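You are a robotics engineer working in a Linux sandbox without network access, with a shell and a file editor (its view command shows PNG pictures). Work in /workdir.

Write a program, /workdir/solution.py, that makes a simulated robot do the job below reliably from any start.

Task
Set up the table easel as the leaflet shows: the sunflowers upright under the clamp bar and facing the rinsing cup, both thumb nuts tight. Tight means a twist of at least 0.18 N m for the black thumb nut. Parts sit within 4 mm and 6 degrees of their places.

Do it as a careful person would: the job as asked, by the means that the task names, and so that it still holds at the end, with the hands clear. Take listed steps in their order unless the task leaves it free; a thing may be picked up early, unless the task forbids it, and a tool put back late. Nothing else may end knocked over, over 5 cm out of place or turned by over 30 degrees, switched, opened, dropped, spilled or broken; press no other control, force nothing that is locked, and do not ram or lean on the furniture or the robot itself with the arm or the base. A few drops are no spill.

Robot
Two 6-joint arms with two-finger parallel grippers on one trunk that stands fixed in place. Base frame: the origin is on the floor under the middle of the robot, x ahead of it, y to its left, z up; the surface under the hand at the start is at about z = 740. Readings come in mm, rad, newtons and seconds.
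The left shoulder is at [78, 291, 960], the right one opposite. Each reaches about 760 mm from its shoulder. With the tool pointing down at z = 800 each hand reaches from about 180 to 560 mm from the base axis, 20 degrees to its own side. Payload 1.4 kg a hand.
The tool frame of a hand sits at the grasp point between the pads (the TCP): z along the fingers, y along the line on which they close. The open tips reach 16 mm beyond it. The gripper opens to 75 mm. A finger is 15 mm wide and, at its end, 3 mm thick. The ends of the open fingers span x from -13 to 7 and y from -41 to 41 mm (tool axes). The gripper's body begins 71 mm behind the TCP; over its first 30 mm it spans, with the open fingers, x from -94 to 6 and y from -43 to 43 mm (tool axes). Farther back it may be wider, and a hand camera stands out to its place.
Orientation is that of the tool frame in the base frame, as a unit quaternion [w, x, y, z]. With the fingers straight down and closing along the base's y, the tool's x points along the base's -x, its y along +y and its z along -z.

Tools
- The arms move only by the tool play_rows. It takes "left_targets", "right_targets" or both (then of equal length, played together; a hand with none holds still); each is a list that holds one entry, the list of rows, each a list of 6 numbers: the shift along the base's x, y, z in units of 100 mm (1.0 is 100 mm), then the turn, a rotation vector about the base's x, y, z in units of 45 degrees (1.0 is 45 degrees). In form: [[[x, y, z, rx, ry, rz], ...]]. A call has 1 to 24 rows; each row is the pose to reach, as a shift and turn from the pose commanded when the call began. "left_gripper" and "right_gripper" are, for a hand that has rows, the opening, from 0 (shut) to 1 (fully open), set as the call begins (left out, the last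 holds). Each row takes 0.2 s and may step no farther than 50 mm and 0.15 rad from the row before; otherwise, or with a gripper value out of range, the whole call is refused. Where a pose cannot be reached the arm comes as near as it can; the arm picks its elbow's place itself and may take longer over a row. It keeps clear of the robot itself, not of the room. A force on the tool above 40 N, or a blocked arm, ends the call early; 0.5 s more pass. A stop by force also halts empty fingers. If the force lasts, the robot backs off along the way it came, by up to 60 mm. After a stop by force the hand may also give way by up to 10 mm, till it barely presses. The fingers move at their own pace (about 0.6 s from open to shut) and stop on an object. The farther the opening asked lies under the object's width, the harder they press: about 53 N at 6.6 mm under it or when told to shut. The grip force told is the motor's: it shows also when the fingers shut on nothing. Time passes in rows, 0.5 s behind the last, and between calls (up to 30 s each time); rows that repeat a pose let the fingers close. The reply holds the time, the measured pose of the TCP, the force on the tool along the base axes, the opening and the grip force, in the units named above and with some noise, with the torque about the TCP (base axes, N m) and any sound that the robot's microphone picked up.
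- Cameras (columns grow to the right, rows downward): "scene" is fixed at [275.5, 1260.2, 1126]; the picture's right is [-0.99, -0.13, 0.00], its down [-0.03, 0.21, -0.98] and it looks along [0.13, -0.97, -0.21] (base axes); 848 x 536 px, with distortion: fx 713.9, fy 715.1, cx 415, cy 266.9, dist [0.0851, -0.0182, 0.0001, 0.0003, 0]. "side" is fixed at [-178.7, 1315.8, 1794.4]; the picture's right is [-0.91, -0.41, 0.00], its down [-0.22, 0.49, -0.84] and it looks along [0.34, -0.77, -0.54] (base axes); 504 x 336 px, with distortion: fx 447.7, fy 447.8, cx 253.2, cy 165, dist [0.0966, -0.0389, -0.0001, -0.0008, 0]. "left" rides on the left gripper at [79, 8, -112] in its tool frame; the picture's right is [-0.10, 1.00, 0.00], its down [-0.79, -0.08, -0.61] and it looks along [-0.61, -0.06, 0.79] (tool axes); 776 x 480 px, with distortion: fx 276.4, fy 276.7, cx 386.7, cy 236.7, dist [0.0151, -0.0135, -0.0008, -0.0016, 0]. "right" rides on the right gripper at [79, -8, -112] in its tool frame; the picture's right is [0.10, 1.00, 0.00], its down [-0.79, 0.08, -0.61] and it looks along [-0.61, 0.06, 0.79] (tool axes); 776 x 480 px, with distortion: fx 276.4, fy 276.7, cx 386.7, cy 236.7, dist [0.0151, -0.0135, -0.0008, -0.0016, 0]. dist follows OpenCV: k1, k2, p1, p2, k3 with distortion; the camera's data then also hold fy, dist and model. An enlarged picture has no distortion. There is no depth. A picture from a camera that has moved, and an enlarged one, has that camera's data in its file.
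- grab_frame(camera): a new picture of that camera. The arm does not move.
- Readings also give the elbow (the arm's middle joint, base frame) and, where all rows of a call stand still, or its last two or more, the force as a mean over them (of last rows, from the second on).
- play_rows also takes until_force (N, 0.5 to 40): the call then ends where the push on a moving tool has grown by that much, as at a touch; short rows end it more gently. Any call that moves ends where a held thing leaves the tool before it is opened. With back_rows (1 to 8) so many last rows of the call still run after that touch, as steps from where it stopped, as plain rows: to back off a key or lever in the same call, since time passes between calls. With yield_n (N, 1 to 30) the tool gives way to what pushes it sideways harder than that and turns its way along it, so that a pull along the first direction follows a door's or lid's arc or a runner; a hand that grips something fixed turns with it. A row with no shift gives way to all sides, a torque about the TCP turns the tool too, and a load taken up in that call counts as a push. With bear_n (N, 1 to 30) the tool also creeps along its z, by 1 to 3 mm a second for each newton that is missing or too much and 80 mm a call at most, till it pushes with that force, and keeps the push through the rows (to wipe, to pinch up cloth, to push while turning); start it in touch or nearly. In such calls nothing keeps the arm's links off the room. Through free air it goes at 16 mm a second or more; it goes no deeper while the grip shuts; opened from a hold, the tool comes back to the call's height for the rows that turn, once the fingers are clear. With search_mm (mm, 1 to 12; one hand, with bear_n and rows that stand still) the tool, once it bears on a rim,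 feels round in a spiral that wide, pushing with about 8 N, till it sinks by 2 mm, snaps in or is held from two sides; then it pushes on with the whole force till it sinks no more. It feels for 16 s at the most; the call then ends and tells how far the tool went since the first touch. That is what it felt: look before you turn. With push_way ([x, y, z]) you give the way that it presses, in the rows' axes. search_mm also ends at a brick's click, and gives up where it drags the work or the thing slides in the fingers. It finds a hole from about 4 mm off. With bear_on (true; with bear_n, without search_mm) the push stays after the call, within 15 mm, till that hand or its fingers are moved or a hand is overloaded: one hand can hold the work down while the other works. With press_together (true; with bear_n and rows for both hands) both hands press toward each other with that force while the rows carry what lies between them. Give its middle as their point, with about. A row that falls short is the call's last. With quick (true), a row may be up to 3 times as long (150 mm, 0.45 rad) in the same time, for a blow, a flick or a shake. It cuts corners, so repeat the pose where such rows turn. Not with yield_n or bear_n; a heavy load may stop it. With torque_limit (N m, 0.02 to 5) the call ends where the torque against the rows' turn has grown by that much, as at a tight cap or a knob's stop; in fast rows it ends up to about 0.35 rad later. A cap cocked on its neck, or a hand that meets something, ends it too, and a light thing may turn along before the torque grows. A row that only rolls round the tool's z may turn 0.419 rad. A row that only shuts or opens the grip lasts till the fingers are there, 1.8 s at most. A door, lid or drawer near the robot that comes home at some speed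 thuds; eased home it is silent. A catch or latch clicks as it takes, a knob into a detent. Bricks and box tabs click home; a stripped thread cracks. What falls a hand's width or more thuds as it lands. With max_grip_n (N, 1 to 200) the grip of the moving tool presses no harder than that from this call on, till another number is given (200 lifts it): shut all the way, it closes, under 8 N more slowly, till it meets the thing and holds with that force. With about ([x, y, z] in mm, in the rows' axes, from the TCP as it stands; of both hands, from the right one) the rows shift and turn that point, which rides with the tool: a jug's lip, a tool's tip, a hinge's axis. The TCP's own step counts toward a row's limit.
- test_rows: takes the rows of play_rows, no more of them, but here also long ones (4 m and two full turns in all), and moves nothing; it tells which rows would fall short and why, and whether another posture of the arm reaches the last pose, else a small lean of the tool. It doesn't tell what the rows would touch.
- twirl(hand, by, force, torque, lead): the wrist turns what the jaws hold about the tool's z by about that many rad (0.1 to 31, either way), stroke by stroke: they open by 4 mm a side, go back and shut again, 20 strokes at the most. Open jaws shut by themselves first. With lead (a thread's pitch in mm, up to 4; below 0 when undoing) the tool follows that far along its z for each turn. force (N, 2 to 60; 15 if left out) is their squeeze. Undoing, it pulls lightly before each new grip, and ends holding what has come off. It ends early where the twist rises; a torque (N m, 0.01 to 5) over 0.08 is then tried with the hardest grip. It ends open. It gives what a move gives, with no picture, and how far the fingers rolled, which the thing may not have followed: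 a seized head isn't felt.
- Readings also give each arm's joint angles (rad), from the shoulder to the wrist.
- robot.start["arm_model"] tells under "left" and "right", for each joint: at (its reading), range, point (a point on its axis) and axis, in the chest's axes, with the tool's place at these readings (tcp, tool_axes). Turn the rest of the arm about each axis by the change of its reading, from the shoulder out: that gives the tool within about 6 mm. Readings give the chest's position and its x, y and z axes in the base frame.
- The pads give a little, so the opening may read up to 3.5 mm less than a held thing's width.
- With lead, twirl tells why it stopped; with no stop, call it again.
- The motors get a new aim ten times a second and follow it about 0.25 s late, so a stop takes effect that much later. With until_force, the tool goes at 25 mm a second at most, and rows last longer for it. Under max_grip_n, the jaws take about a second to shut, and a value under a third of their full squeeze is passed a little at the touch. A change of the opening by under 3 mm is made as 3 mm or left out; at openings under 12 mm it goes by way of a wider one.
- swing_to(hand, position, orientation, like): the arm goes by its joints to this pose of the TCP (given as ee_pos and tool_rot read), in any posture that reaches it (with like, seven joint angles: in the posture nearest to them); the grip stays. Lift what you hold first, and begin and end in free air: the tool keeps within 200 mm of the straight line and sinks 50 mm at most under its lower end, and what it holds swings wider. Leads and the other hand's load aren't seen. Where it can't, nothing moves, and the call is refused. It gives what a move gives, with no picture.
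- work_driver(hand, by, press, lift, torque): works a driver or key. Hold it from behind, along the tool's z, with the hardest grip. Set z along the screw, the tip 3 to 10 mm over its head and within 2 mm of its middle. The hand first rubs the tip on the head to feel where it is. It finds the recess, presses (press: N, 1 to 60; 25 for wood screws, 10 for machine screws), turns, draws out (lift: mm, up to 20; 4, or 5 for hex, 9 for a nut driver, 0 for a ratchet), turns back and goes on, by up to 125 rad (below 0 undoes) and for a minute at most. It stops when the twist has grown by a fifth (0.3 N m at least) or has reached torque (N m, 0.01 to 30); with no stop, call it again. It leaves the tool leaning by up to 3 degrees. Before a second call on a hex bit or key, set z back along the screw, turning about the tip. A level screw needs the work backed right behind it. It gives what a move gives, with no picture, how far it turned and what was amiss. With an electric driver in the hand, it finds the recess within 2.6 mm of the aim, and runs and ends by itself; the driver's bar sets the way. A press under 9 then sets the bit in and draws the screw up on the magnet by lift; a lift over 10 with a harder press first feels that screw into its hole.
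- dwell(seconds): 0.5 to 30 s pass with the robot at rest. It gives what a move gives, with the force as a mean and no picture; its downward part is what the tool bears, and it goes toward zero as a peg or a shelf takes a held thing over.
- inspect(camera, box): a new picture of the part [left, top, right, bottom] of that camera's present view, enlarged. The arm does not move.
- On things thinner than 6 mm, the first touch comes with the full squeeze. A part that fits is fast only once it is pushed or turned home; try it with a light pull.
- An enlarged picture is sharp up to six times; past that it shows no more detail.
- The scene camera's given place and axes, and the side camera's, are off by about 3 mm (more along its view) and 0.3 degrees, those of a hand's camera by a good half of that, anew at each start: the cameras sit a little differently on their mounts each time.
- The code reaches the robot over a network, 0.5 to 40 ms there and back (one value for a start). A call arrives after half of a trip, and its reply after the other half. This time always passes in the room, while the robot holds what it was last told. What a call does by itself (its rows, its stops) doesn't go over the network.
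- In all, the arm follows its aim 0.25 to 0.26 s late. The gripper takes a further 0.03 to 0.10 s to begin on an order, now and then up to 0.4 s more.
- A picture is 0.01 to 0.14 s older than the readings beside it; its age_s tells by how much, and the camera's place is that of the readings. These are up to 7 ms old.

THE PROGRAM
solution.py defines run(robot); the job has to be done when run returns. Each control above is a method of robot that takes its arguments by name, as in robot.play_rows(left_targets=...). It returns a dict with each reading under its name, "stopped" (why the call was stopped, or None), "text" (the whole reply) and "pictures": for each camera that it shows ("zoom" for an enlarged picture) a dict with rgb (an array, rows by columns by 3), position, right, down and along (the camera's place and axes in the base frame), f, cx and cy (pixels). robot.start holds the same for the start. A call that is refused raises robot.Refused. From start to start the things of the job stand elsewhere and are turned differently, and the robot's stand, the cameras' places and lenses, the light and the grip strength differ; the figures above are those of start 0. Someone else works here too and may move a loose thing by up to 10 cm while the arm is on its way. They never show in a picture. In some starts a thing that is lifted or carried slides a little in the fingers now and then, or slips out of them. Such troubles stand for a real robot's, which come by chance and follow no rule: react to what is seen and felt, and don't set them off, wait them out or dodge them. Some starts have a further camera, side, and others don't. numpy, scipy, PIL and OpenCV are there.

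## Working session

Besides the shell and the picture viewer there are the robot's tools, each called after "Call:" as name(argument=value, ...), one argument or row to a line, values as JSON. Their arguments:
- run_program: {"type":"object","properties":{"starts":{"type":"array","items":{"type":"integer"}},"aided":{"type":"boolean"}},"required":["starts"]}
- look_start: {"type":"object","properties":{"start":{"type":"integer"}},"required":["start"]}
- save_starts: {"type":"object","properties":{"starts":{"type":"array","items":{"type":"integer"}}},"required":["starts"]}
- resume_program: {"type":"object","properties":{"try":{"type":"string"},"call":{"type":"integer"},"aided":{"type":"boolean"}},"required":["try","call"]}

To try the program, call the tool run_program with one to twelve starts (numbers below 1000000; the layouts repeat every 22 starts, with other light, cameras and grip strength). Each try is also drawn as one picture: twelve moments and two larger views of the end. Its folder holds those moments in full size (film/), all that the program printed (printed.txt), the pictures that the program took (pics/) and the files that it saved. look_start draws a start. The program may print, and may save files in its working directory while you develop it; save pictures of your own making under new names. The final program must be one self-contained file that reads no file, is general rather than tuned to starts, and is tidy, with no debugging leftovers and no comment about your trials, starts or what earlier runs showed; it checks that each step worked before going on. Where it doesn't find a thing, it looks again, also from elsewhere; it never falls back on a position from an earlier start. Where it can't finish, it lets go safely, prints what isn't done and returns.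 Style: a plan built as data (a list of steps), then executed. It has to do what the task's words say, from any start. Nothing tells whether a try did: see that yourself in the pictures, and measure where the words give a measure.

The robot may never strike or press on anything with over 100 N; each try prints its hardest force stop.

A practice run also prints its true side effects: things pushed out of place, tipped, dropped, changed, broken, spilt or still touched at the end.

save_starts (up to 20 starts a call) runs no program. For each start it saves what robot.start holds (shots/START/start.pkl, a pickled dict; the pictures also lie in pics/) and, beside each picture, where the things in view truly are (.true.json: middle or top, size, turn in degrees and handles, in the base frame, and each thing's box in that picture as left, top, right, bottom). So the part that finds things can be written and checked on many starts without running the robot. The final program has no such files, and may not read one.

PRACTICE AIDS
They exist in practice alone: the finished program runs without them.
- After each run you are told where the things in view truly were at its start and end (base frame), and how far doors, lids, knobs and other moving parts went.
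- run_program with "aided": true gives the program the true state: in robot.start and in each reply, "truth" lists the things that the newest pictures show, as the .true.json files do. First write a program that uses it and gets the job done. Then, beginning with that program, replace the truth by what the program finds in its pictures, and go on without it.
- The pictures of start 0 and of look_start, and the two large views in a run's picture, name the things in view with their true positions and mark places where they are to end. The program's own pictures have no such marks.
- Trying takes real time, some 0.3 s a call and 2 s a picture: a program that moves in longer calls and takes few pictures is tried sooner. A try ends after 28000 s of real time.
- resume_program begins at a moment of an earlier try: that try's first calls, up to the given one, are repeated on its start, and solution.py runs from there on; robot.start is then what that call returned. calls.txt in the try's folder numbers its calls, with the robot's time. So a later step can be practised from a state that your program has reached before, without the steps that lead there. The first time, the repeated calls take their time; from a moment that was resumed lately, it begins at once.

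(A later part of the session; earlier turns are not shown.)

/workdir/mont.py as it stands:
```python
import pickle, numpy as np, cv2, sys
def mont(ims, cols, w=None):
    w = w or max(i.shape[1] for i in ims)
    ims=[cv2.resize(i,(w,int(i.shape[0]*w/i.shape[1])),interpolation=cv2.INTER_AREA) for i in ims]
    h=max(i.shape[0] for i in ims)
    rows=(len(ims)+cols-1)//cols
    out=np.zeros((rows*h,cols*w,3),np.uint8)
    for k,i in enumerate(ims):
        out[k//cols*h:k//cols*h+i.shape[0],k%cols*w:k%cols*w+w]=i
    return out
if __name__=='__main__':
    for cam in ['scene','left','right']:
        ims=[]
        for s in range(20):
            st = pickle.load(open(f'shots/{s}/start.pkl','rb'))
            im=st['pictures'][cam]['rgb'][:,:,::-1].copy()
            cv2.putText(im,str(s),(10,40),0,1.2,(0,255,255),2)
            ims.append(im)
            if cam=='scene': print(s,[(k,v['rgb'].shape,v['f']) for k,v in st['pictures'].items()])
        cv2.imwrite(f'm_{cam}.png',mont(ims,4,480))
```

View /workdir/v.png

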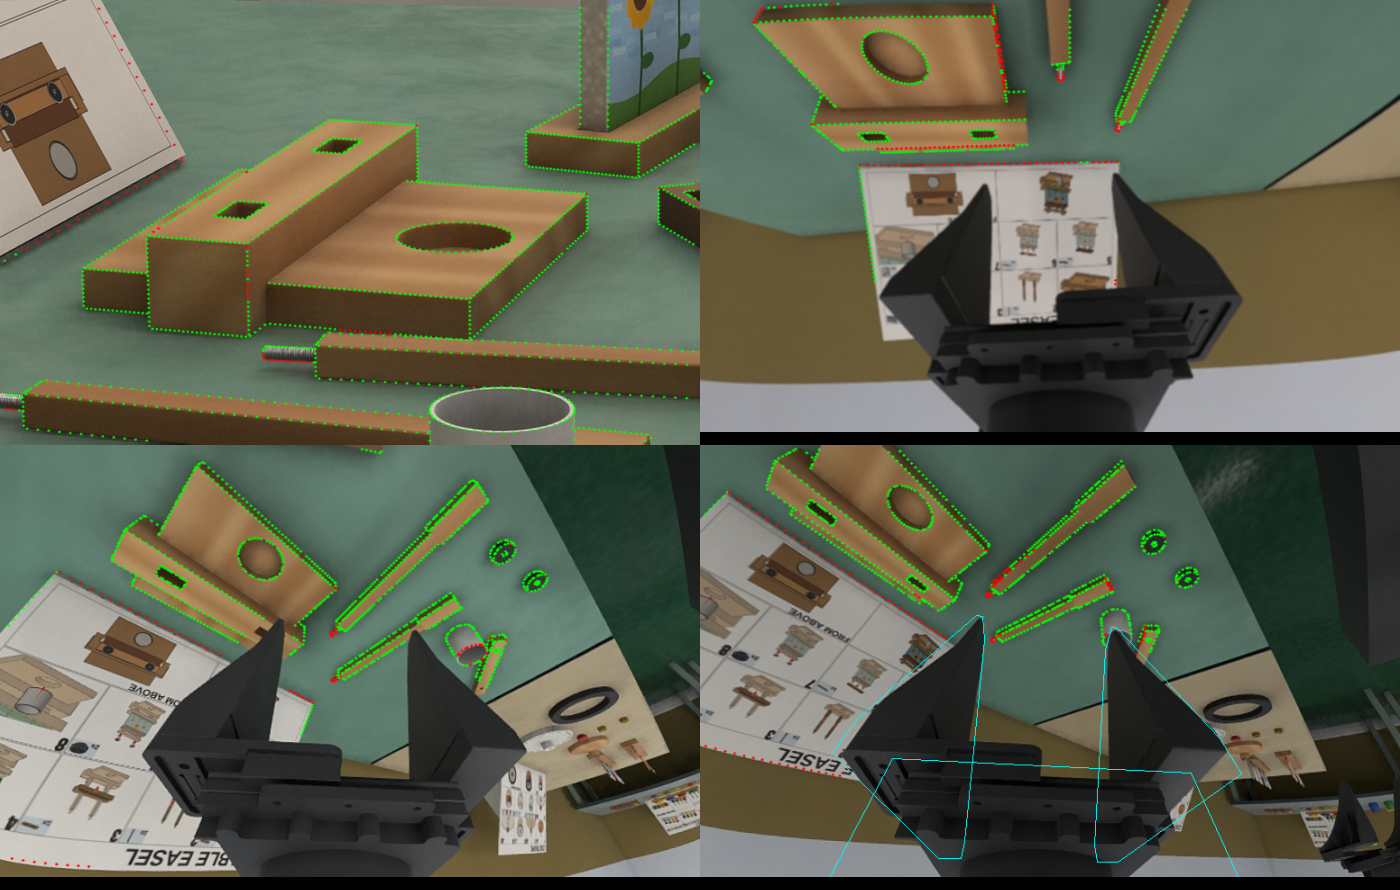

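```bash
cd /workdir; ls; wc -l src/*.py exp/*.py; cat src/a_geom.py
```

```text
an1.py
an2.py
an3.py
an4.py
an5.py
ba.pkl
ba.py
build.py
exp
k0.py
lay.py
m_left.png
m_right.png
m_scene.png
mock.py
mont.py
off.py
ortho.py
pics
runs
shots
solution.py
src
start0
t_ekf.py
v.png
  153 src/a_geom.py
  202 src/b_shapes.py
  165 src/c_view.py
  219 src/d_world.py
   24 exp/aid.py
   68 exp/calib1.py
   32 exp/dims.py
   18 exp/watchdog.py
  881 total
import math
from collections import namedtuple

import cv2
import numpy as np
from scipy.ndimage import maximum_filter1d
from scipy.spatial import ConvexHull
from scipy.spatial.transform import Rotation

# ---------------------------------------------------------------- geometry

EX, EY, EZ = np.eye(3)
DEG = math.pi / 180
TABLE = 740.0


def unit(v):
    v = np.asarray(v, float)
    return v / np.linalg.norm(v, axis=-1, keepdims=True)


def wrap(a):
    return (a + math.pi) % (2 * math.pi) - math.pi


def rot(v):
    return cv2.Rodrigues(np.asarray(v, float))[0]


def rotvec(R):
    return Rotation.from_matrix(R).as_rotvec()


def skew(v):
    return np.cross(np.eye(3), v)


def pose(p=(0, 0, 0), R=None):
    T = np.eye(4)
    T[:3, 3] = p
    if R is not None:
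        T[:3, :3] = R
    return T


def flat_pose(x, y, yaw, z=TABLE):
    return pose((x, y, z), rot(EZ * yaw))


def inv(T):
    return pose(-T[:3, :3].T @ T[:3, 3], T[:3, :3].T)


def apply(T, P):
    return np.asarray(P, float) @ T[:3, :3].T + T[:3, 3]


def shifted(T, d):
    return pose(T[:3, 3] + d, T[:3, :3])


def turned(T, v, about):
    R = rot(v)
    return pose(about + R @ (T[:3, 3] - about), R @ T[:3, :3])


def yaw_of(T):
    return math.atan2(T[1, 0], T[0, 0])


def gap(A, B):
    """Shift and turn (base axes) that lead from pose A to pose B."""
    return B[:3, 3] - A[:3, 3], rotvec(B[:3, :3] @ A[:3, :3].T)


def between(A, B, s):
    d, r = gap(A, B)
    return pose(A[:3, 3] + s * d, rot(s * r) @ A[:3, :3])


def tool_axes(heading, lean):
    """Fingers down, leaning by `lean` so that they point toward `heading`; the camera trails."""
    return rot(EZ * heading) @ rot(-EY * lean) @ np.diag([-1.0, 1.0, -1.0])


# ---------------------------------------------------------------- kinematics

SIDE = {"left": 1.0, "right": -1.0}
OTHER = {"left": "right", "right": "left"}
UPPER, FORE, FORE_RISE, WRIST, HAND = 264.0, 245.0, 60.0, 74.0, np.array([44.0, 0.0, 166.3])
FLIP = np.diag([-1.0, 1.0, -1.0])
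Q_LOW = np.array([-2.5, -1.536, 0.035, -1.536, -1.536, -2.059])
Q_HIGH = np.array([2.5, 2.059, 3.054, 1.536, 1.536, 2.059])


def arm_base(hand):
    return np.array([60.0, 300.0 * SIDE[hand], 960.0])


def joints_of(hand, reading):
    """The seven joint readings as six angles that turn the same way on both arms."""
    s = SIDE[hand]
    r = reading
    return np.array([-s * r[0], r[1], r[3], r[4], s * (r[5] - math.pi / 2), s * r[6]])


def chain(hand, q):
    """Points and axes of the six joints, and the tool's pose, for one posture or an array of them."""
    q = np.asarray(q, float)
    angles = np.stack([q[..., 0], q[..., 1], q[..., 1] + q[..., 2] - math.pi / 2,
                       q[..., 1:4].sum(-1) - math.pi, q[..., 4], q[..., 5]])[..., None]
    c, s = np.cos(angles), np.sin(angles)
    out, side = c[0] * EX + s[0] * EY, c[0] * EY - s[0] * EX
    p1 = arm_base(hand) + 0 * out
    p2 = p1 + 20.0 * out
    p3 = p2 + UPPER * (s[1] * out + c[1] * EZ)
    p4 = p3 + FORE * (c[2] * out - s[2] * EZ) + FORE_RISE * (s[2] * out + c[2] * EZ)
    wx, wz = c[3] * out - s[3] * EZ, s[3] * out + c[3] * EZ
    p5 = p4 - WRIST * wz
    by, bz = c[4] * side + s[4] * wz, c[4] * wz - s[4] * side
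    T = np.zeros(q.shape[:-1] + (4, 4))
    T[..., :3, :3] = np.stack([-c[5] * wx - s[5] * by, c[5] * by - s[5] * wx, -bz], -1)
    T[..., :3, 3], T[..., 3, 3] = p5 + T[..., :3, :3] @ HAND, 1.0
    return np.stack([p1, p2, p3, p4, p5, p5], -2), np.stack([EZ + 0 * out, side, side, side, wx, bz], -2), T


def forward(hand, q):
    return chain(hand, q)[2]


def inverse(hand, T):
    """Joint angles (elbow up) for one tool pose or an array of them; out of reach the elbow is straight."""
    R = T[..., :3, :3]
    w = T[..., :3, 3] - R @ HAND - arm_base(hand)
    a = np.arctan2(w[..., 1], w[..., 0])
    ca, sa, M = np.cos(a)[..., None], np.sin(a)[..., None], R @ FLIP
    m0, m1 = ca * M[..., 0, :] + sa * M[..., 1, :], ca * M[..., 1, :] - sa * M[..., 0, :]
    pitch = np.arctan2(m0[..., 2], M[..., 2, 2])
    r = np.hypot(w[..., 0], w[..., 1]) - 20.0 + WRIST * np.sin(pitch)
    h = w[..., 2] + WRIST * np.cos(pitch)
    fore = math.hypot(FORE, FORE_RISE)
    k = np.clip((r * r + h * h - UPPER ** 2 - fore ** 2) / (2 * UPPER * fore), -1, 1)
    bend = np.arccos(k)
    q2 = np.arctan2(r, h) - np.arctan2(fore * np.sin(bend), UPPER + fore * k)
    q3 = bend + math.atan2(FORE_RISE, FORE)
    return np.stack([a, q2, q3, wrap(pitch + math.pi - q2 - q3), np.arcsin(np.clip(-m1[..., 2], -1, 1)),
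                     np.arctan2(m1[..., 0], m1[..., 1])], -1)


def slack(q):
    """How far (rad) a posture is from its nearest limit, a straight elbow or a folded wrist."""
    limits = np.minimum(q - Q_LOW, Q_HIGH - q).min(-1)
    return np.minimum(limits, np.minimum((q[..., 2] - 0.42) * 0.5, (1.4 - np.abs(q[..., 4])) * 0.7))
```

```bash
cd /workdir; cat src/b_shapes.py
```

```text
# ---------------------------------------------------------------- shapes of the parts

OUTER, RIM = 0, 1
BEVEL = 0.15


class Solid:
    """A convex body, kept as its corners and its bounding planes."""

    def __init__(self, corners):
        self.corners = np.asarray(corners, float)
        planes = ConvexHull(self.corners).equations
        _, first = np.unique(np.round(planes, 4) + 0.0, axis=0, return_index=True)
        self.normals, self.offsets = planes[first, :3], planes[first, 3]
        self.middle = (self.corners.min(0) + self.corners.max(0)) / 2
        self.radius = np.linalg.norm(self.corners - self.middle, axis=1).max()

    def distance(self, P):
        return (P @ self.normals.T + self.offsets).max(-1)

    def skin(self, spacing):
        """Points spread over the surface, corners included."""
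        points = [self.corners]
        for a, b, c in self.corners[ConvexHull(self.corners).simplices]:
            n = int(2 * max(np.linalg.norm(b - a), np.linalg.norm(c - a), np.linalg.norm(c - b)) / spacing) + 1
            u, v = np.divmod(np.arange((n + 1) ** 2), n + 1)
            points.append((a + np.outer(u, b - a) / n + np.outer(v, c - a) / n)[u + v <= n])
        points = np.vstack(points)
        first = np.unique(np.round(points / spacing), axis=0, return_index=True)[1]
        return np.unique(np.vstack([self.corners, points[first]]), axis=0)

    def hides(self, eye, P, grow):
        """Which of the points P lie behind this body, grown by so much, as seen from eye."""
        start = self.normals @ eye + self.offsets - grow
        slope = (P - eye) @ self.normals.T
        slope[np.abs(slope) < 1e-9] = 1e-9
        t = -start / slope
        enter = np.where(slope < 0, t, 0.0).max(1)
        leave = np.where(slope > 0, t, 1.0).min(1)
        return np.maximum(enter, 0.0) < np.minimum(leave, 1.0)


def cuboid(lo, hi):
    return Solid([[x, y, z] for x in (lo[0], hi[0]) for y in (lo[1], hi[1]) for z in (lo[2], hi[2])])


def drum(radius, z0, z1, x=0.0, y=0.0):
    a = np.arange(12) * math.pi / 6
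    return Solid([[x + radius * math.cos(t), y + radius * math.sin(t), z] for t in a for z in (z0, z1)])


class Shape:
    """A part as points along its edges (for pictures) and convex bodies (for hiding and clearance)."""

    def __init__(self, paint):
        self.paint, self.solids, self.rounds, self.rows = paint, [], [], []

    def line(self, a, b, n1, n2, kind):
        inward = BEVEL * (n1 + n2) if kind == OUTER else 0.0
        a, b = np.array(a, float) - inward, np.array(b, float) - inward
        length = np.linalg.norm(b - a)
        count = int(np.clip(length / 2.0, 5, 40))
        for s in np.linspace(1.5 / length, 1 - 1.5 / length, count):
            self.rows.append(np.r_[a + s * (b - a), unit(b - a), n1, n2, kind, self.edge_count()])
        self.rows[-1][-1] += 0.5

    def edge_count(self):
        return math.ceil(self.rows[-1][-1]) if self.rows else 0

    def box(self, lo, hi, without=None):
        """A block; `without` = (axis, end) leaves out the edges of one face."""
        self.solids.append(cuboid(lo, hi))
        ends, axes = np.array([lo, hi], float), np.eye(3)
        for k in range(3):
            i, j = (k + 1) % 3, (k + 2) % 3
            for u in (0, 1):
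                for v in (0, 1):
                    if without in ((i, u), (j, v)):
                        continue
                    a = ends[u, i] * axes[i] + ends[v, j] * axes[j]
                    self.line(a + lo[k] * axes[k], a + hi[k] * axes[k],
                              (2 * u - 1) * axes[i], (2 * v - 1) * axes[j], OUTER)
        return self

    def slot(self, x, y, z, wide, deep, face=1):
        c = [np.array([x + i * wide / 2, y + j * deep / 2, z]) for i, j in ((-1, -1), (1, -1), (1, 1), (-1, 1))]
        for k, wall in enumerate((EY, -EX, -EY, EX)):
            self.line(c[k], c[(k + 1) % 4], face * EZ, wall, RIM)
        return self

    def ring(self, x, y, z, radius, face=1, kind=RIM):
        count = 4 * int(np.clip(radius, 4, 12))
        for k in range(count):
            a = 2 * math.pi * (k + 0.5) / count
            out = np.array([math.cos(a), math.sin(a), 0.0])
            self.rows.append(np.r_[np.array([x, y, z]) + radius * out, np.cross(EZ, out), face * EZ,
                                   out if kind == OUTER else -out, kind, self.edge_count()])
            if (k + 1) % (count // 4) == 0:
                self.rows[-1][-1] += 0.5
        return self

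    def round(self, radius, z0, z1):
        self.solids.append(drum(radius, z0, z1))
        self.rounds.append((radius, z0, z1))
        return self

    def done(self):
        self.rows = np.array(self.rows)
        self.rows[:, -1] = np.floor(self.rows[:, -1])
        corners = np.vstack([s.corners for s in self.solids])
        self.lo, self.hi = corners.min(0), corners.max(0)
        self.middle, self.radius = (self.lo + self.hi) / 2, np.linalg.norm(self.hi - self.lo) / 2
        self.corners = corners
        self.skin = np.vstack([s.skin(11.0) for s in self.solids])
        return self

    def edges(self, eye):
        """Rows (point, tangent, two face normals, kind, edge number) of the edges turned toward eye."""
        rows, number = [self.rows], self.rows[-1, -1]
        reach, toward = math.hypot(eye[0], eye[1]), math.atan2(eye[1], eye[0])
        for radius, z0, z1 in self.rounds:
            for sign in (-1, 1) if reach > 1.5 * radius else ():
                a = toward + sign * math.acos(radius / reach)
                out, number = np.array([math.cos(a), math.sin(a), 0.0]), number + 1
                front = np.array([math.cos(toward), math.sin(toward), 0.0])
                rows.append([np.r_[radius * out + z * EZ, EZ, front, unit(out - 0.3 * front), OUTER, number]
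                             for z in np.linspace(z0 + 1, z1 - 1, int(np.clip((z1 - z0) / 1.5, 4, 16)))])
        rows = np.vstack(rows)
        sight = unit(eye - rows[:, :3])
        f1, f2 = (sight * rows[:, 6:9]).sum(1), (sight * rows[:, 9:12]).sum(1)
        facing = np.where(rows[:, 12] == OUTER, np.maximum(f1, f2), f1)
        keep = facing > 0.08
        return rows[keep], f1[keep], f2[keep]


# The frames of the foot and the bars sit midway between the two posts, with the easel's front toward -y.
POST_X, BEAM_TOP, PLATE_TOP, RECESS_Y = 60.0, 40.0, 18.0, -75.0
SHOULDER, POST_TOP, STUD_TOP = 62.0, 236.0, 258.6
GROOVE_Y = -21.0


def build_shapes():
    foot = Shape("wood").box((-110, -22, 0), (110, 22, BEAM_TOP)).ring(0, RECESS_Y, PLATE_TOP, 25.0)
    foot.box((-90, -110, 0), (90, -22, PLATE_TOP), (1, 1)).box((-90, 22, 0), (90, 60, PLATE_TOP), (1, 0))
    post = Shape("wood").box((-13, -7, 0), (13, 7, SHOULDER), (2, 1)).box((-9, -7, SHOULDER), (9, 7, POST_TOP), (2, 0))
    post.round(2.7, POST_TOP, STUD_TOP).ring(0, 0, STUD_TOP, 2.5, 1, OUTER)
    ledge = Shape("wood").box((-108, -36, 0), (108, 14, 26)).slot(0, GROOVE_Y, 26, 184.2, 16.6)
    clamp = Shape("dark").box((-82, -38, 0), (82, 14, 18))
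    head = Shape("wood").box((-85, -12, 0), (85, 12, 14))
    for s in (-1, 1):
        foot.slot(s * POST_X, 0, BEAM_TOP, 26.8, 14.6)
        ledge.slot(s * POST_X, 0, 26, 19.1, 14.8).slot(s * POST_X, 0, 0, 19.1, 14.8, -1)
        clamp.slot(s * POST_X, 0, 18, 19.1, 14.9).slot(s * POST_X, 0, 0, 19.1, 14.9, -1)
        head.ring(s * POST_X, 0, 14, 3.8).ring(s * POST_X, 0, 0, 3.8, -1)
        post.line((13 * s, -7, SHOULDER), (13 * s, 7, SHOULDER), EZ, s * EX, OUTER)
    cup = Shape("any").round(24, 0, 50).ring(0, 0, 50, 24, 1, OUTER).ring(0, 0, 0.3, 24, -1, OUTER)
    nut = Shape("any").round(13.8, 5, 13).ring(0, 0, 14, 13.2, 1, OUTER).ring(0, 0, 4.2, 13.2, -1, OUTER)
    nut.ring(0, 0, 14, 2.8).solids.append(drum(9, 0, 5))
    leaflet = Shape("any")
    leaflet.solids.append(Solid([[x, y, z] for x in (-210, 210) for y, z in ((0, 0), (152, 264), (192, 0))]))
    up, face = unit([0, 152, 262]), unit([0, -262, 152])
    for s in (-1, 1):
        leaflet.line((210 * s, 0, 2), (210 * s, 152, 264), face, s * EX, OUTER)
    leaflet.line((-210, 0, 2), (210, 0, 2), face, -up, OUTER)
    leaflet.line((-210, 152, 264), (210, 152, 264), face, up, OUTER)
    shapes = dict(foot=foot, post=post, ledge=ledge, clamp=clamp, head=head, cup=cup, nut=nut, leaflet=leaflet,
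                  canvas=Shape("any").box((-90, -7.5, 0), (90, 7.5, 130)),
                  block=Shape("wood").box((-105, -30, 0), (105, 30, 18)))
    return {kind: shape.done() for kind, shape in shapes.items()}


SHAPES = build_shapes()

# ---------------------------------------------------------------- the robot's own shape

FINGER = [(-9, 0, 16), (7, 0, 16), (-9, 3.5, 16), (7, 3.5, 16), (7, 11, -25), (7, 25, -58), (7, 25, -71),
          (7, 0, -71), (-94, 0, -71), (-94, 12, -71), (-94, 0, -63), (-94, 12, -63)]
FINGERS = {s: Solid(np.array(FINGER) * (1, s, 1)) for s in (-1, 1)}
FINGER_SKIN = FINGERS[1].skin(9.0)
PALM = [cuboid((-94, -46, -101), (6, 46, -71)), drum(33, -225, -101, x=-44), cuboid((-20, -12, -130), (80, 12, -114)),
        cuboid((72, -20, -140), (104, 20, -108))]
PALM_SKIN = np.vstack([s.skin(18.0) for s in PALM])
PALM_BALLS = np.array([(-20, 0, -85, 55), (-68, 0, -85, 55), (-44, 0, -135, 38), (-44, 0, -195, 40), (30, 0, -122, 22),
                       (60, 0, -122, 20), (88, 0, -124, 24), (-35, 0, -50, 48), (-5, 0, -10, 32)], float)
BALL = Solid(unit([(i, j, k) for i in (-1, 0, 1) for j in (-1, 0, 1) for k in (-1, 0, 1) if i or j or k]))
CHEST = cuboid((-90, -440, 780), (168, 440, 862))


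def hand_skin(opening):
    side = FINGER_SKIN + (0, opening / 2, 0)
    return np.vstack([side, side * (1, -1, 1), PALM_SKIN])


def arm_balls(points, axes):
    """Centres and radii of balls that cover the links from the shoulder to the wrist."""
    p2, p3, p4, p5 = (points[..., k, :] for k in (1, 2, 3, 4))
    fore = unit(p4 - p3)
    lift = np.cross(fore, axes[..., 1, :])
    centres = [p2 + s * (p3 - p2) for s in (0.0, 0.2, 0.4, 0.6, 0.8, 1.0)]
    centres += [p3 + s * (p4 - p3) + 55 * (1 - s) * lift for s in (0.15, 0.32, 0.49, 0.66, 0.83, 1.0)]
    centres += [p5, p5 + 62 * axes[..., 4, :]]
    return np.stack(centres, -2), np.array([46.0] * 6 + [40.0] * 6 + [38.0, 46.0])
```

```bash
cd /workdir; cat src/c_view.py
```

```text
# ---------------------------------------------------------------- pictures

Fit = namedtuple("Fit", "error information pull found support")


class View:
    """One picture with its lens; points are given in the camera's axes."""

    def __init__(self, picture):
        axes = np.column_stack([picture["right"], picture["down"], picture["along"]])
        u, _, vt = np.linalg.svd(axes)
        self.given = pose(picture["position"], u @ vt)
        self.f = np.array([picture["f"], picture.get("fy", picture["f"])], float)
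        self.centre = np.array([picture["cx"], picture["cy"]], float)
        self.dist = np.asarray(picture.get("dist", np.zeros(5)), float)
        self.rgb = np.ascontiguousarray(picture["rgb"], np.uint8)
        self.size = np.array(self.rgb.shape[1::-1])
        self.smooth = cv2.GaussianBlur(self.rgb.astype(np.float32), (0, 0), 0.8)

    def project(self, P):
        z = np.maximum(P[..., 2], 1.0)
        x, y = np.clip(P[..., 0] / z, -2.2, 2.2), np.clip(P[..., 1] / z, -2.2, 2.2)
        k1, k2, p1, p2, k3 = self.dist
        r2 = np.minimum(x * x + y * y, 3.6)
        k = 1 + r2 * (k1 + r2 * (k2 + r2 * k3))
        u = x * k + 2 * p1 * x * y + p2 * (r2 + 2 * x * x)
        v = y * k + 2 * p2 * x * y + p1 * (r2 + 2 * y * y)
        return np.stack([u, v], -1) * self.f + self.centre

    def rays(self, uv):
        K = np.array([[self.f[0], 0, self.centre[0]], [0, self.f[1], self.centre[1]], [0, 0, 1]])
        xy = cv2.undistortPoints(np.asarray(uv, float).reshape(-1, 1, 2), K, self.dist)[:, 0]
        return np.column_stack([xy, np.ones(len(xy))])

    def shows(self, P, border=4):
        uv = self.project(P)
        return (P[..., 2] > 15) & (uv > border).all(-1) & (uv < self.size - 1 - border).all(-1)

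    def colours(self, uv):
        uv = uv.astype(np.float32)
        return cv2.remap(self.smooth, uv[..., 0], uv[..., 1], cv2.INTER_LINEAR, borderMode=cv2.BORDER_REPLICATE)


def redness(rgb):
    return np.log((rgb[..., 0] + 6.0) / (rgb[..., 1] + 6.0))


def hidden(eye, P, bodies):
    """Which points lie behind any of the bodies, each given as (solid, pose, margin)."""
    out = np.zeros(len(P), bool)
    if not len(P):
        return out
    sight = unit(P - eye)
    for solid, T, grow in bodies:
        c = apply(T, solid.middle) - eye
        near = (c @ c - (sight @ c) ** 2 < (solid.radius + abs(grow)) ** 2) & ~out
        if near.any():
            back = inv(T)
            out[near] = solid.hides(apply(back, eye), apply(back, P[near]), grow)
    return out


class Edges:
    """The edge points of a part that a picture should show."""

    def __init__(self, view, camera, shape, T, bodies):
        eye = camera[:3, 3]
        rows, f1, f2 = shape.edges(apply(inv(T), eye))
        W = apply(T, rows[:, :3])
        W[np.abs(W[:, 2] - TABLE) < 0.45, 2] += 0.3
        P = apply(inv(camera), W)
        turn = camera[:3, :3].T @ T[:3, :3]
        uv = view.project(P)
        along = view.project(P + 0.5 * rows[:, 3:6] @ turn.T) - uv
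        length = np.linalg.norm(along, axis=1) + 1e-9
        scale = view.f[0] / np.maximum(P[:, 2], 1.0)
        grazing = (rows[:, 12] == OUTER) & (np.minimum(f1, f2) > 0) & (np.minimum(f1, f2) < 0.08)
        keep = view.shows(P) & (length > 0.12 * scale) & ~grazing
        keep[keep] = ~hidden(eye, W[keep], bodies)
        cells = np.column_stack([rows[:, 13], uv // 4])[keep]
        index = np.flatnonzero(keep)[np.sort(np.unique(cells, axis=0, return_index=True)[1])]
        rows, f1, f2, P = rows[index], f1[index], f2[index], P[index]
        self.view, self.paint, self.edge = view, shape.paint, rows[:, 13].astype(int)
        self.uv, self.along, self.scale = uv[index], along[index] / length[index, None], scale[index]
        self.normal = np.column_stack([self.along[:, 1], -self.along[:, 0]])
        outward = view.project(P + 0.3 * (rows[:, 6:9] + rows[:, 9:12]) @ turn.T) - self.uv
        self.normal *= np.where((outward * self.normal).sum(1) < 0, -1.0, 1.0)[:, None]
        self.outline = (rows[:, 12] == OUTER) & (np.minimum(f1, f2) < 0)
        self.inner = rows[:, 12] == RIM
        n = self.normal * view.f / P[:, 2:]
        g = np.column_stack([n, -(n * P[:, :2]).sum(1) / P[:, 2]]) @ camera[:3, :3].T
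        self.gradient = np.hstack([g, np.cross(W[index] - apply(T, shape.middle), g)])
        self.noise = np.hypot(0.35, 0.17 * self.scale)
        count = np.bincount(self.edge)[self.edge] if len(index) else np.zeros(0)
        self.share = 1.0 / (1.0 + count / 4.0)

    def __len__(self):
        return len(self.uv)

    def nearest(self, reach):
        """For each point and each whole offset across its edge: the offset and worth of the nearest real edge."""
        steps = np.arange(-reach - 4, reach + 5)
        uv = self.uv[:, None] + steps[:, None] * self.normal[:, None]
        rgb = sum(self.view.colours(uv + k * self.along[:, None]) for k in (-2, 0, 2)) / 3
        change = rgb[:, 4:-2] - rgb[:, 2:-4]
        tone = change.mean(-1)
        size = np.sqrt(tone ** 2 + 6.0 * ((change - tone[..., None]) ** 2).mean(-1))
        a, b, c = size[:, :-2], size[:, 1:-1], size[:, 2:]
        strength = b / (rgb[:, 4:-4].mean(-1) + 25.0)
        worth = (b >= a) & (b > c) & (strength > 0.028) & (b > 0.35 * maximum_filter1d(b, 9, axis=1))
        worth = worth * strength / (strength + 0.05)
        if self.paint != "any":
            red = redness(rgb)
            inside, outside = red[:, 1:-7], red[:, 7:-1]
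            wooden = np.where(self.outline[:, None], inside, np.minimum(inside, outside))
            wooden = np.where(self.inner[:, None], np.maximum(inside, outside), wooden)
            worth = worth * np.clip((wooden + 0.02) / 0.12, 0.0, 1.0)
        worth[worth < 0.15] = 0.0
        place = steps[4:-4] + np.clip(0.5 * (a - c) / np.minimum(a - 2 * b + c, -1e-9), -0.5, 0.5)
        index = np.arange(2 * reach + 1)
        below = np.maximum.accumulate(np.where(worth > 0, index, -1000), axis=1)
        above = np.minimum.accumulate(np.where(worth > 0, index, 1000)[:, ::-1], axis=1)[:, ::-1]
        pick = np.clip(np.where(index - below <= above - index, below, above), 0, 2 * reach)
        return np.take_along_axis(place, pick, 1), np.take_along_axis(worth, pick, 1)


def align(view, camera, shape, T, spread, bodies):
    """Fit a part's edges to a picture, from a pose T whose error (about its middle) has covariance `spread`.

    Returns the pose's error, the information that the picture holds on it and the share of edges found.
    """
    middle = apply(T, shape.middle)
    stiff = np.linalg.inv(spread + np.diag([1e-4] * 3 + [1e-8] * 3))
    x, around, rng = np.zeros(6), spread, np.random.default_rng(0)
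    for stage in range(5):
        edges = Edges(view, camera, shape, shifted(turned(T, x[3:], middle), x[:3]), bodies)
        if len(edges) < 10:
            return None
        G, each = edges.gradient, np.arange(len(edges))
        doubt = np.percentile(np.sqrt(np.maximum(((G @ around) * G).sum(1), 0)), 85)
        reach = int(np.clip(3 * doubt + 3 * edges.noise.max(), 4, 90))
        place, worth = edges.nearest(reach)
        moves = np.zeros((1, 6))
        if doubt > 1.0:
            draws = rng.standard_normal((int(np.clip(14 * doubt, 16, 160)), 6))
            moves = np.vstack([moves, 1.2 * draws @ np.linalg.cholesky(around + 1e-10 * np.eye(6)).T])
        pairs = (G[:, :, None] * G[:, None, :]).reshape(-1, 36)
        for width in (0.5, 0.35, 0.2, 0.1, 0.05, 0.0, 0.0, 0.0) if doubt > 1.0 else (0.0,) * 4:
            at = moves @ G.T
            column = np.clip(np.rint(at).astype(int) + reach, 0, 2 * reach)
            found, soft = place[each, column], np.maximum(edges.noise, 0.4 * width * doubt)
            agree = worth[each, column] / (1 + ((found - at) / (2.5 * soft)) ** 2) ** 2
            weight = agree * edges.share / soft ** 2
            H, b = (weight @ pairs).reshape(-1, 6, 6), (weight * found) @ G
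            moves = np.linalg.solve(H + stiff, (b - stiff @ x)[..., None])[..., 0]
        total = x + moves
        best = np.argmax(agree @ np.sqrt(edges.share) * 1.5 - 0.5 * ((total @ stiff) * total).sum(1))
        pull = b[best] + H[best] @ x
        x, moved = total[best], np.abs(moves[best] @ G.T).max()
        around = spread * (0.15 if moved > 12 and stage < 2 else 0.0) + np.linalg.inv(H[best] + stiff)
        if moved < 0.7:
            break
    hit = (worth[each, column[best]] > 0) & (np.abs(found[best] - at[best]) < 3.0 * edges.noise)
    weights = np.sqrt(edges.share)
    return Fit(x, H[best], pull, float(hit @ weights / weights.sum()), float(hit @ weights))
```

```bash
cd /workdir; cat src/d_world.py; cat exp/aid.py exp/watchdog.py build.py off.py
```

```text
# ---------------------------------------------------------------- what is known of the scene

PIVOT = np.array([400.0, 0.0, 850.0])
PLAY = np.array([0.12, 0.05, 0.02, 0.03, 0.10, 0.06]) * DEG
WOBBLE = np.array([0.07, 0.07, 0.07, 0.16, 0.13, 0.09]) * DEG
# An arm's errors: joint offsets, their slopes, passing errors, base shift and tilt, camera shift and tilt.
OFFSET, SLOPE, PASSING, BASE, MOUNT = (slice(6 * k, 6 * k + 6) for k in range(5))
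ARM_DOUBT = np.r_[np.array([1.2, 0.8, 0.8, 2.0, 2.0, 2.0]) * DEG, np.array([0.2, 0.3, 0.2, 0.3, 0.45, 0.15]) * DEG, WOBBLE,
                  6.0, 6.0, 5.0, 0.4 * DEG, 0.7 * DEG, 1e-5, 1.5, 1.5, 2.2, np.full(3, 0.2 * DEG)]
CAMERA_DOUBT = np.r_[3.0, 3.0, 5.0, np.full(3, 0.3 * DEG)]
PARTS = dict(foot="foot", post1="post", post2="post", ledge="ledge", canvas="canvas", block="block", clamp="clamp",
             head="head", nut1="nut", nut2="nut", cup="cup", leaflet="leaflet")


def doubt(shift, turn):
    """Standard deviations of a pose: millimetres along and degrees about three axes."""
    return np.r_[np.ones(3) * shift, np.ones(3) * turn * DEG]


def carry(T, point=(0, 0, 0)):
    """Maps a small shift and turn in a frame's own axes, about a point of it, to one about PIVOT in base axes."""
    R = T[:3, :3]
    return np.block([[R, skew(apply(T, point) - PIVOT) @ R], [np.zeros((3, 3)), R]])


def nudge(T, x, point=(0, 0, 0)):
    R, point = rot(x[3:]), np.asarray(point, float)
    return T @ pose(x[:3] + point - R @ point, R)


class Part:
    def __init__(self, name, kind, first):
        self.name, self.kind, self.shape = name, kind, SHAPES[kind]
        self.at = slice(first, first + 6)
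        self.parent = self.local = None
        self.fitted = False

    @property
    def known(self):
        return self.local is not None


class World:
    """A Kalman filter over the arms' errors, the cameras' errors and the poses of the parts."""

    def __init__(self, start):
        self.arm = {"left": 0, "right": 30}
        self.fixed = {"scene": slice(60, 66), "side": slice(66, 72)}
        self.parts = {name: Part(name, kind, 72 + 6 * k) for k, (name, kind) in enumerate(PARTS.items())}
        self.x = np.zeros(72 + 6 * len(PARTS))
        self.P = np.diag(np.r_[ARM_DOUBT, ARM_DOUBT, CAMERA_DOUBT, CAMERA_DOUBT, np.ones(6 * len(PARTS))] ** 2)
        self.lens = {name: View(picture) for name, picture in start["pictures"].items()}
        self.q, self.play, self.mount, self.opening = {}, {}, {}, {}
        for hand in SIDE:
            self.errors(hand)[OFFSET][1], self.errors(hand)[BASE][4] = 0.6 * DEG, -0.8 * DEG
            self.q[hand], self.play[hand] = joints_of(hand, start["arm_model"][hand]["at"]), np.zeros(6)
            self.mount[hand] = inv(forward(hand, self.q[hand])) @ self.lens[hand].given
            self.opening[hand] = start[hand + "_width"]

    def errors(self, hand):
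        return self.x[self.arm[hand]:self.arm[hand] + 30]

    def present(self):
        return [part for part in self.parts.values() if part.known]

    def held(self, hand):
        return next((part for part in self.parts.values() if part.parent == hand), None)

    # The arms

    @staticmethod
    def bends(q):
        bend = q - (0.0, 0.4, 1.5, 1.0, 0.0, 0.0)
        bend[..., 3] = np.tanh(3 * (math.pi - q[..., 1:4].sum(-1)) - 1.0)
        return bend

    def twist(self, hand, q):
        e = self.errors(hand)
        return e[OFFSET] + e[SLOPE] * self.bends(q) + e[PASSING] + self.play[hand]

    def base(self, hand):
        return nudge(np.eye(4), self.errors(hand)[BASE], arm_base(hand))

    def tool(self, hand, q=None):
        """The tool's true pose at these joint readings."""
        q = self.q[hand] if q is None else q
        return self.base(hand) @ forward(hand, q + self.twist(hand, q))

    def joints(self, hand, T):
        """The joint readings at which the tool truly has this pose."""
        q = inverse(hand, inv(self.base(hand)) @ T)
        return q - self.twist(hand, q - self.twist(hand, q))

    def moved(self, hand, q):
        step = q - self.q[hand]
        self.q[hand] = q
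        self.play[hand] = np.clip(self.play[hand] - step, -PLAY, PLAY)
        kept = np.exp(-np.maximum(np.abs(step) - 0.0012, 0) / 0.06 - max(np.linalg.norm(step) - 0.003, 0) / 0.3)
        i = np.arange(6) + self.arm[hand] + PASSING.start
        self.x[i] *= kept
        self.P[i] *= kept[:, None]
        self.P[:, i] *= kept
        self.P[i, i] += WOBBLE ** 2 * (1 - kept ** 2)

    # Frames: a hand's name, a part, or None for the room

    def place(self, frame):
        if frame is None:
            return np.eye(4)
        return self.tool(frame) if isinstance(frame, str) else self.place(frame.parent) @ frame.local

    def sensitivity(self, frame):
        if isinstance(frame, Part):
            J = self.sensitivity(frame.parent)
            J[:, frame.at] = carry(self.place(frame), frame.shape.middle)
            return J
        J = np.zeros((6, len(self.x)))
        if frame is not None:
            q, base = self.q[frame], self.base(frame)
            points, axes, _ = chain(frame, q + self.twist(frame, q))
            axes = axes @ base[:3, :3].T
            joints = np.vstack([np.cross(axes, PIVOT - apply(base, points)).T, axes.T])
            J[:, self.arm[frame]:self.arm[frame] + 24] = np.hstack(
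                [joints, joints * self.bends(q), joints, carry(base, arm_base(frame))])
        return J

    def camera(self, name):
        if name in SIDE:
            return nudge(self.tool(name) @ self.mount[name], self.errors(name)[MOUNT])
        return nudge(self.lens[name].given, self.x[self.fixed[name]])

    def camera_sensitivity(self, name):
        J = self.sensitivity(name if name in SIDE else None)
        at = slice(self.arm[name] + MOUNT.start, self.arm[name] + MOUNT.stop) if name in SIDE else self.fixed[name]
        J[:, at] = carry(self.camera(name))
        return J

    def spread(self, a, b, point):
        """The covariance of frame a's pose against frame b's, about a point, in base axes."""
        J = np.linalg.solve(carry(pose(point)), self.sensitivity(a) - self.sensitivity(b))
        return J @ self.P @ J.T

    # Changing what is known

    def put(self, part, parent, local, sigma):
        part.parent, part.local = parent, local
        self.P[part.at] = self.P[:, part.at] = 0.0
        self.loosen(part, sigma)

    def loosen(self, part, sigma, about=None):
        A = np.eye(6)
        if about is not None:
            A[:3, 3:] = skew(np.asarray(about) - part.shape.middle)
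        self.P[part.at, part.at] += A @ np.diag(np.square(sigma)) @ A.T

    def attach(self, part, parent):
        T = self.place(part)
        A = np.eye(len(self.x))
        A[part.at] += np.linalg.solve(carry(T, part.shape.middle), self.sensitivity(part.parent) - self.sensitivity(parent))
        self.P = A @ self.P @ A.T
        part.parent, part.local = parent, inv(self.place(parent)) @ T

    def learn(self, J, information, pull):
        PJ = self.P @ J.T
        gain = PJ @ np.linalg.inv(np.eye(len(J)) + information @ J @ PJ)
        dx = gain @ pull
        self.P -= gain @ information @ PJ.T
        self.P = (self.P + self.P.T) / 2
        self.x[:72] += dx[:72]
        for part in self.present():
            part.local = nudge(part.local, dx[part.at], part.shape.middle)

    def assume(self, part, frame, local, sigma, about=None):
        """Take in that a part has this pose in a frame, to within sigma in its own axes."""
        about = part.shape.middle if about is None else np.asarray(about, float)
        T, wanted = self.place(part), self.place(frame) @ local
        J = np.linalg.solve(carry(T, about), self.sensitivity(part) - self.sensitivity(frame))
        error = np.r_[apply(inv(T) @ wanted, about) - about, rotvec(T[:3, :3].T @ wanted[:3, :3])]
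        self.learn(J, np.diag(sigma ** -2.0), error / sigma ** 2)

    # Pictures

    def arm_bodies(self, hand, q=None, margin=6.0, opening=None):
        q = self.q[hand] if q is None else q
        T, half = self.tool(hand, q), (self.opening[hand] if opening is None else opening) / 2
        bodies = [(FINGERS[s], T @ pose((0, s * half, 0)), margin / 3) for s in (-1, 1)]
        bodies += [(solid, T, margin) for solid in PALM]
        centres, radii = arm_balls(*chain(hand, q + self.twist(hand, q))[:2])
        return bodies + [(BALL, pose(c), r) for c, r in zip(apply(self.base(hand), centres), radii)]

    def screens(self, camera):
        """Everything that may stand in a camera's way."""
        bodies = [(solid, self.place(part), -0.6) for part in self.present() for solid in part.shape.solids]
        for hand in SIDE:
            arm = self.arm_bodies(hand)
            bodies += arm[:4] + arm[6:] if hand == camera else arm
        return bodies + [(CHEST, np.eye(4), 5.0)]

    def fit(self, view, camera, part, bodies=None):
        T = self.place(part)
        J = np.linalg.solve(carry(pose(apply(T, part.shape.middle))),
                            self.sensitivity(part) - self.camera_sensitivity(camera))
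        return J, align(view, self.camera(camera), part.shape, T, J @ self.P @ J.T, bodies or self.screens(camera))

    def see(self, view, camera, parts=None):
        """Refine the parts from a picture; tells for each that should show whether it did."""
        result, bodies = {}, self.screens(camera)
        for part in parts or sorted(self.present(), key=lambda p: (p.shape.paint == "any", -p.shape.radius)):
            J, fit = self.fit(view, camera, part, bodies)
            if fit is None:
                continue
            result[part.name] = fit
            if fit.found > 0.6:
                floor = np.diag(doubt(0.08, 0.04) ** 2)
                soften = np.linalg.inv(np.eye(6) + fit.information @ floor) * (0.3 if part.kind in ("leaflet", "canvas") else 1)
                self.learn(J, soften @ fit.information, soften @ fit.pull)
                if np.abs(fit.error[:3]).max() > 1.0:
                    bodies = self.screens(camera)
        return result
KIND={'easel foot':'foot','easel upright':'post','easel ledge':'ledge','dark clamp bar':'clamp','easel head bar':'head','sunflower canvas':'canvas','canvas block':'block','rinsing cup':'cup','black thumb nut':'nut','leaflet':'leaflet'}
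def truth_pose(t):
    k=KIND[t['name']]; R=rot(EZ*t['yaw']*DEG)
    if t['tilt']>45: R=R@rot(-EX*math.pi/2)
    T=pose(np.array(t['centre'])-R@SHAPES[k].middle,R)
    T[2,3]=TABLE+(7 if k=='post' else 6 if k=='canvas' else 0)
    return k,T
def aid_init(w,things,sig=2.0):
    seen=set()
    for t in things:
        key=(t['name'],tuple(t['centre']))
        if t['name'] not in KIND or key in seen: continue
        seen.add(key); k,T=truth_pose(t)
        p=[p for p in w.parts.values() if p.kind==k and not p.known]
        if p: w.put(p[0],None,T,doubt([sig,.05,sig],[.02,1,.02]) if k=='post' else doubt([sig,sig,.05],[.02,.02,1]) if k!='canvas' else doubt([sig,sig,.3],[2,.1,1]))
    if not w.parts['block'].known: w.put(w.parts['block'],None,shifted(w.parts['canvas'].local,-6*EZ),doubt([sig,sig,.05],[.02,.02,1]))
def overlay(w,view,camera,parts=None):
    im=view.rgb[:,:,::-1].copy(); B=w.screens(camera); C=w.camera(camera)
    for p in parts or w.present():
        E=Edges(view,C,p.shape,w.place(p),B)
        if not len(E): continue
        pl,wo=E.nearest(4); ok=(wo[:,4]>0)&(np.abs(pl[:,4])<3*E.noise)
        for uv,o in zip(E.uv,ok): cv2.circle(im,tuple((uv*16).astype(int)),14,(0,255,0) if o else (0,0,255),-1,cv2.LINE_AA,4)
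    return im
import os as _os, signal as _signal, threading as _threading, faulthandler as _fh, sys as _sys
_run_inner = run
def run(robot):
    def _boom(*a):
        raise SystemExit('WATCHDOG')
    def _kill():
        print('WATCHDOG kill', flush=True); _fh.dump_traceback(file=_sys.__stderr__); _os._exit(3)
    try:
        _signal.signal(_signal.SIGALRM, _boom); _signal.alarm(LIMIT_S)
    except ValueError:
        pass
    _t = _threading.Timer(LIMIT_S + 20, _kill); _t.daemon = True; _t.start()
    try:
        _run_inner(robot)
    finally:
        _t.cancel()
        try: _signal.alarm(0)
        except ValueError: pass
import sys, glob
def build(parts, limit, out='/workdir/solution.py'):
    txt=''
    for p in parts:
        txt+=open(p).read().rstrip('\n')+'\n\n\n'
    if limit: txt+=f'LIMIT_S = {limit}\n'+open('/workdir/exp/watchdog.py').read()
    open(out,'w').write(txt.rstrip('\n')+'\n')
    compile(txt,out,'exec')
if __name__=='__main__':
    build(sys.argv[2:], int(sys.argv[1]))
import pickle, sys, time, glob, json
for f in sorted(glob.glob('/workdir/src/*.py')): exec(compile(open(f).read(),f,'exec'))
np.set_printoptions(precision=2,suppress=True,linewidth=170)
exec(open('/workdir/exp/aid.py').read())
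from mont import mont
```

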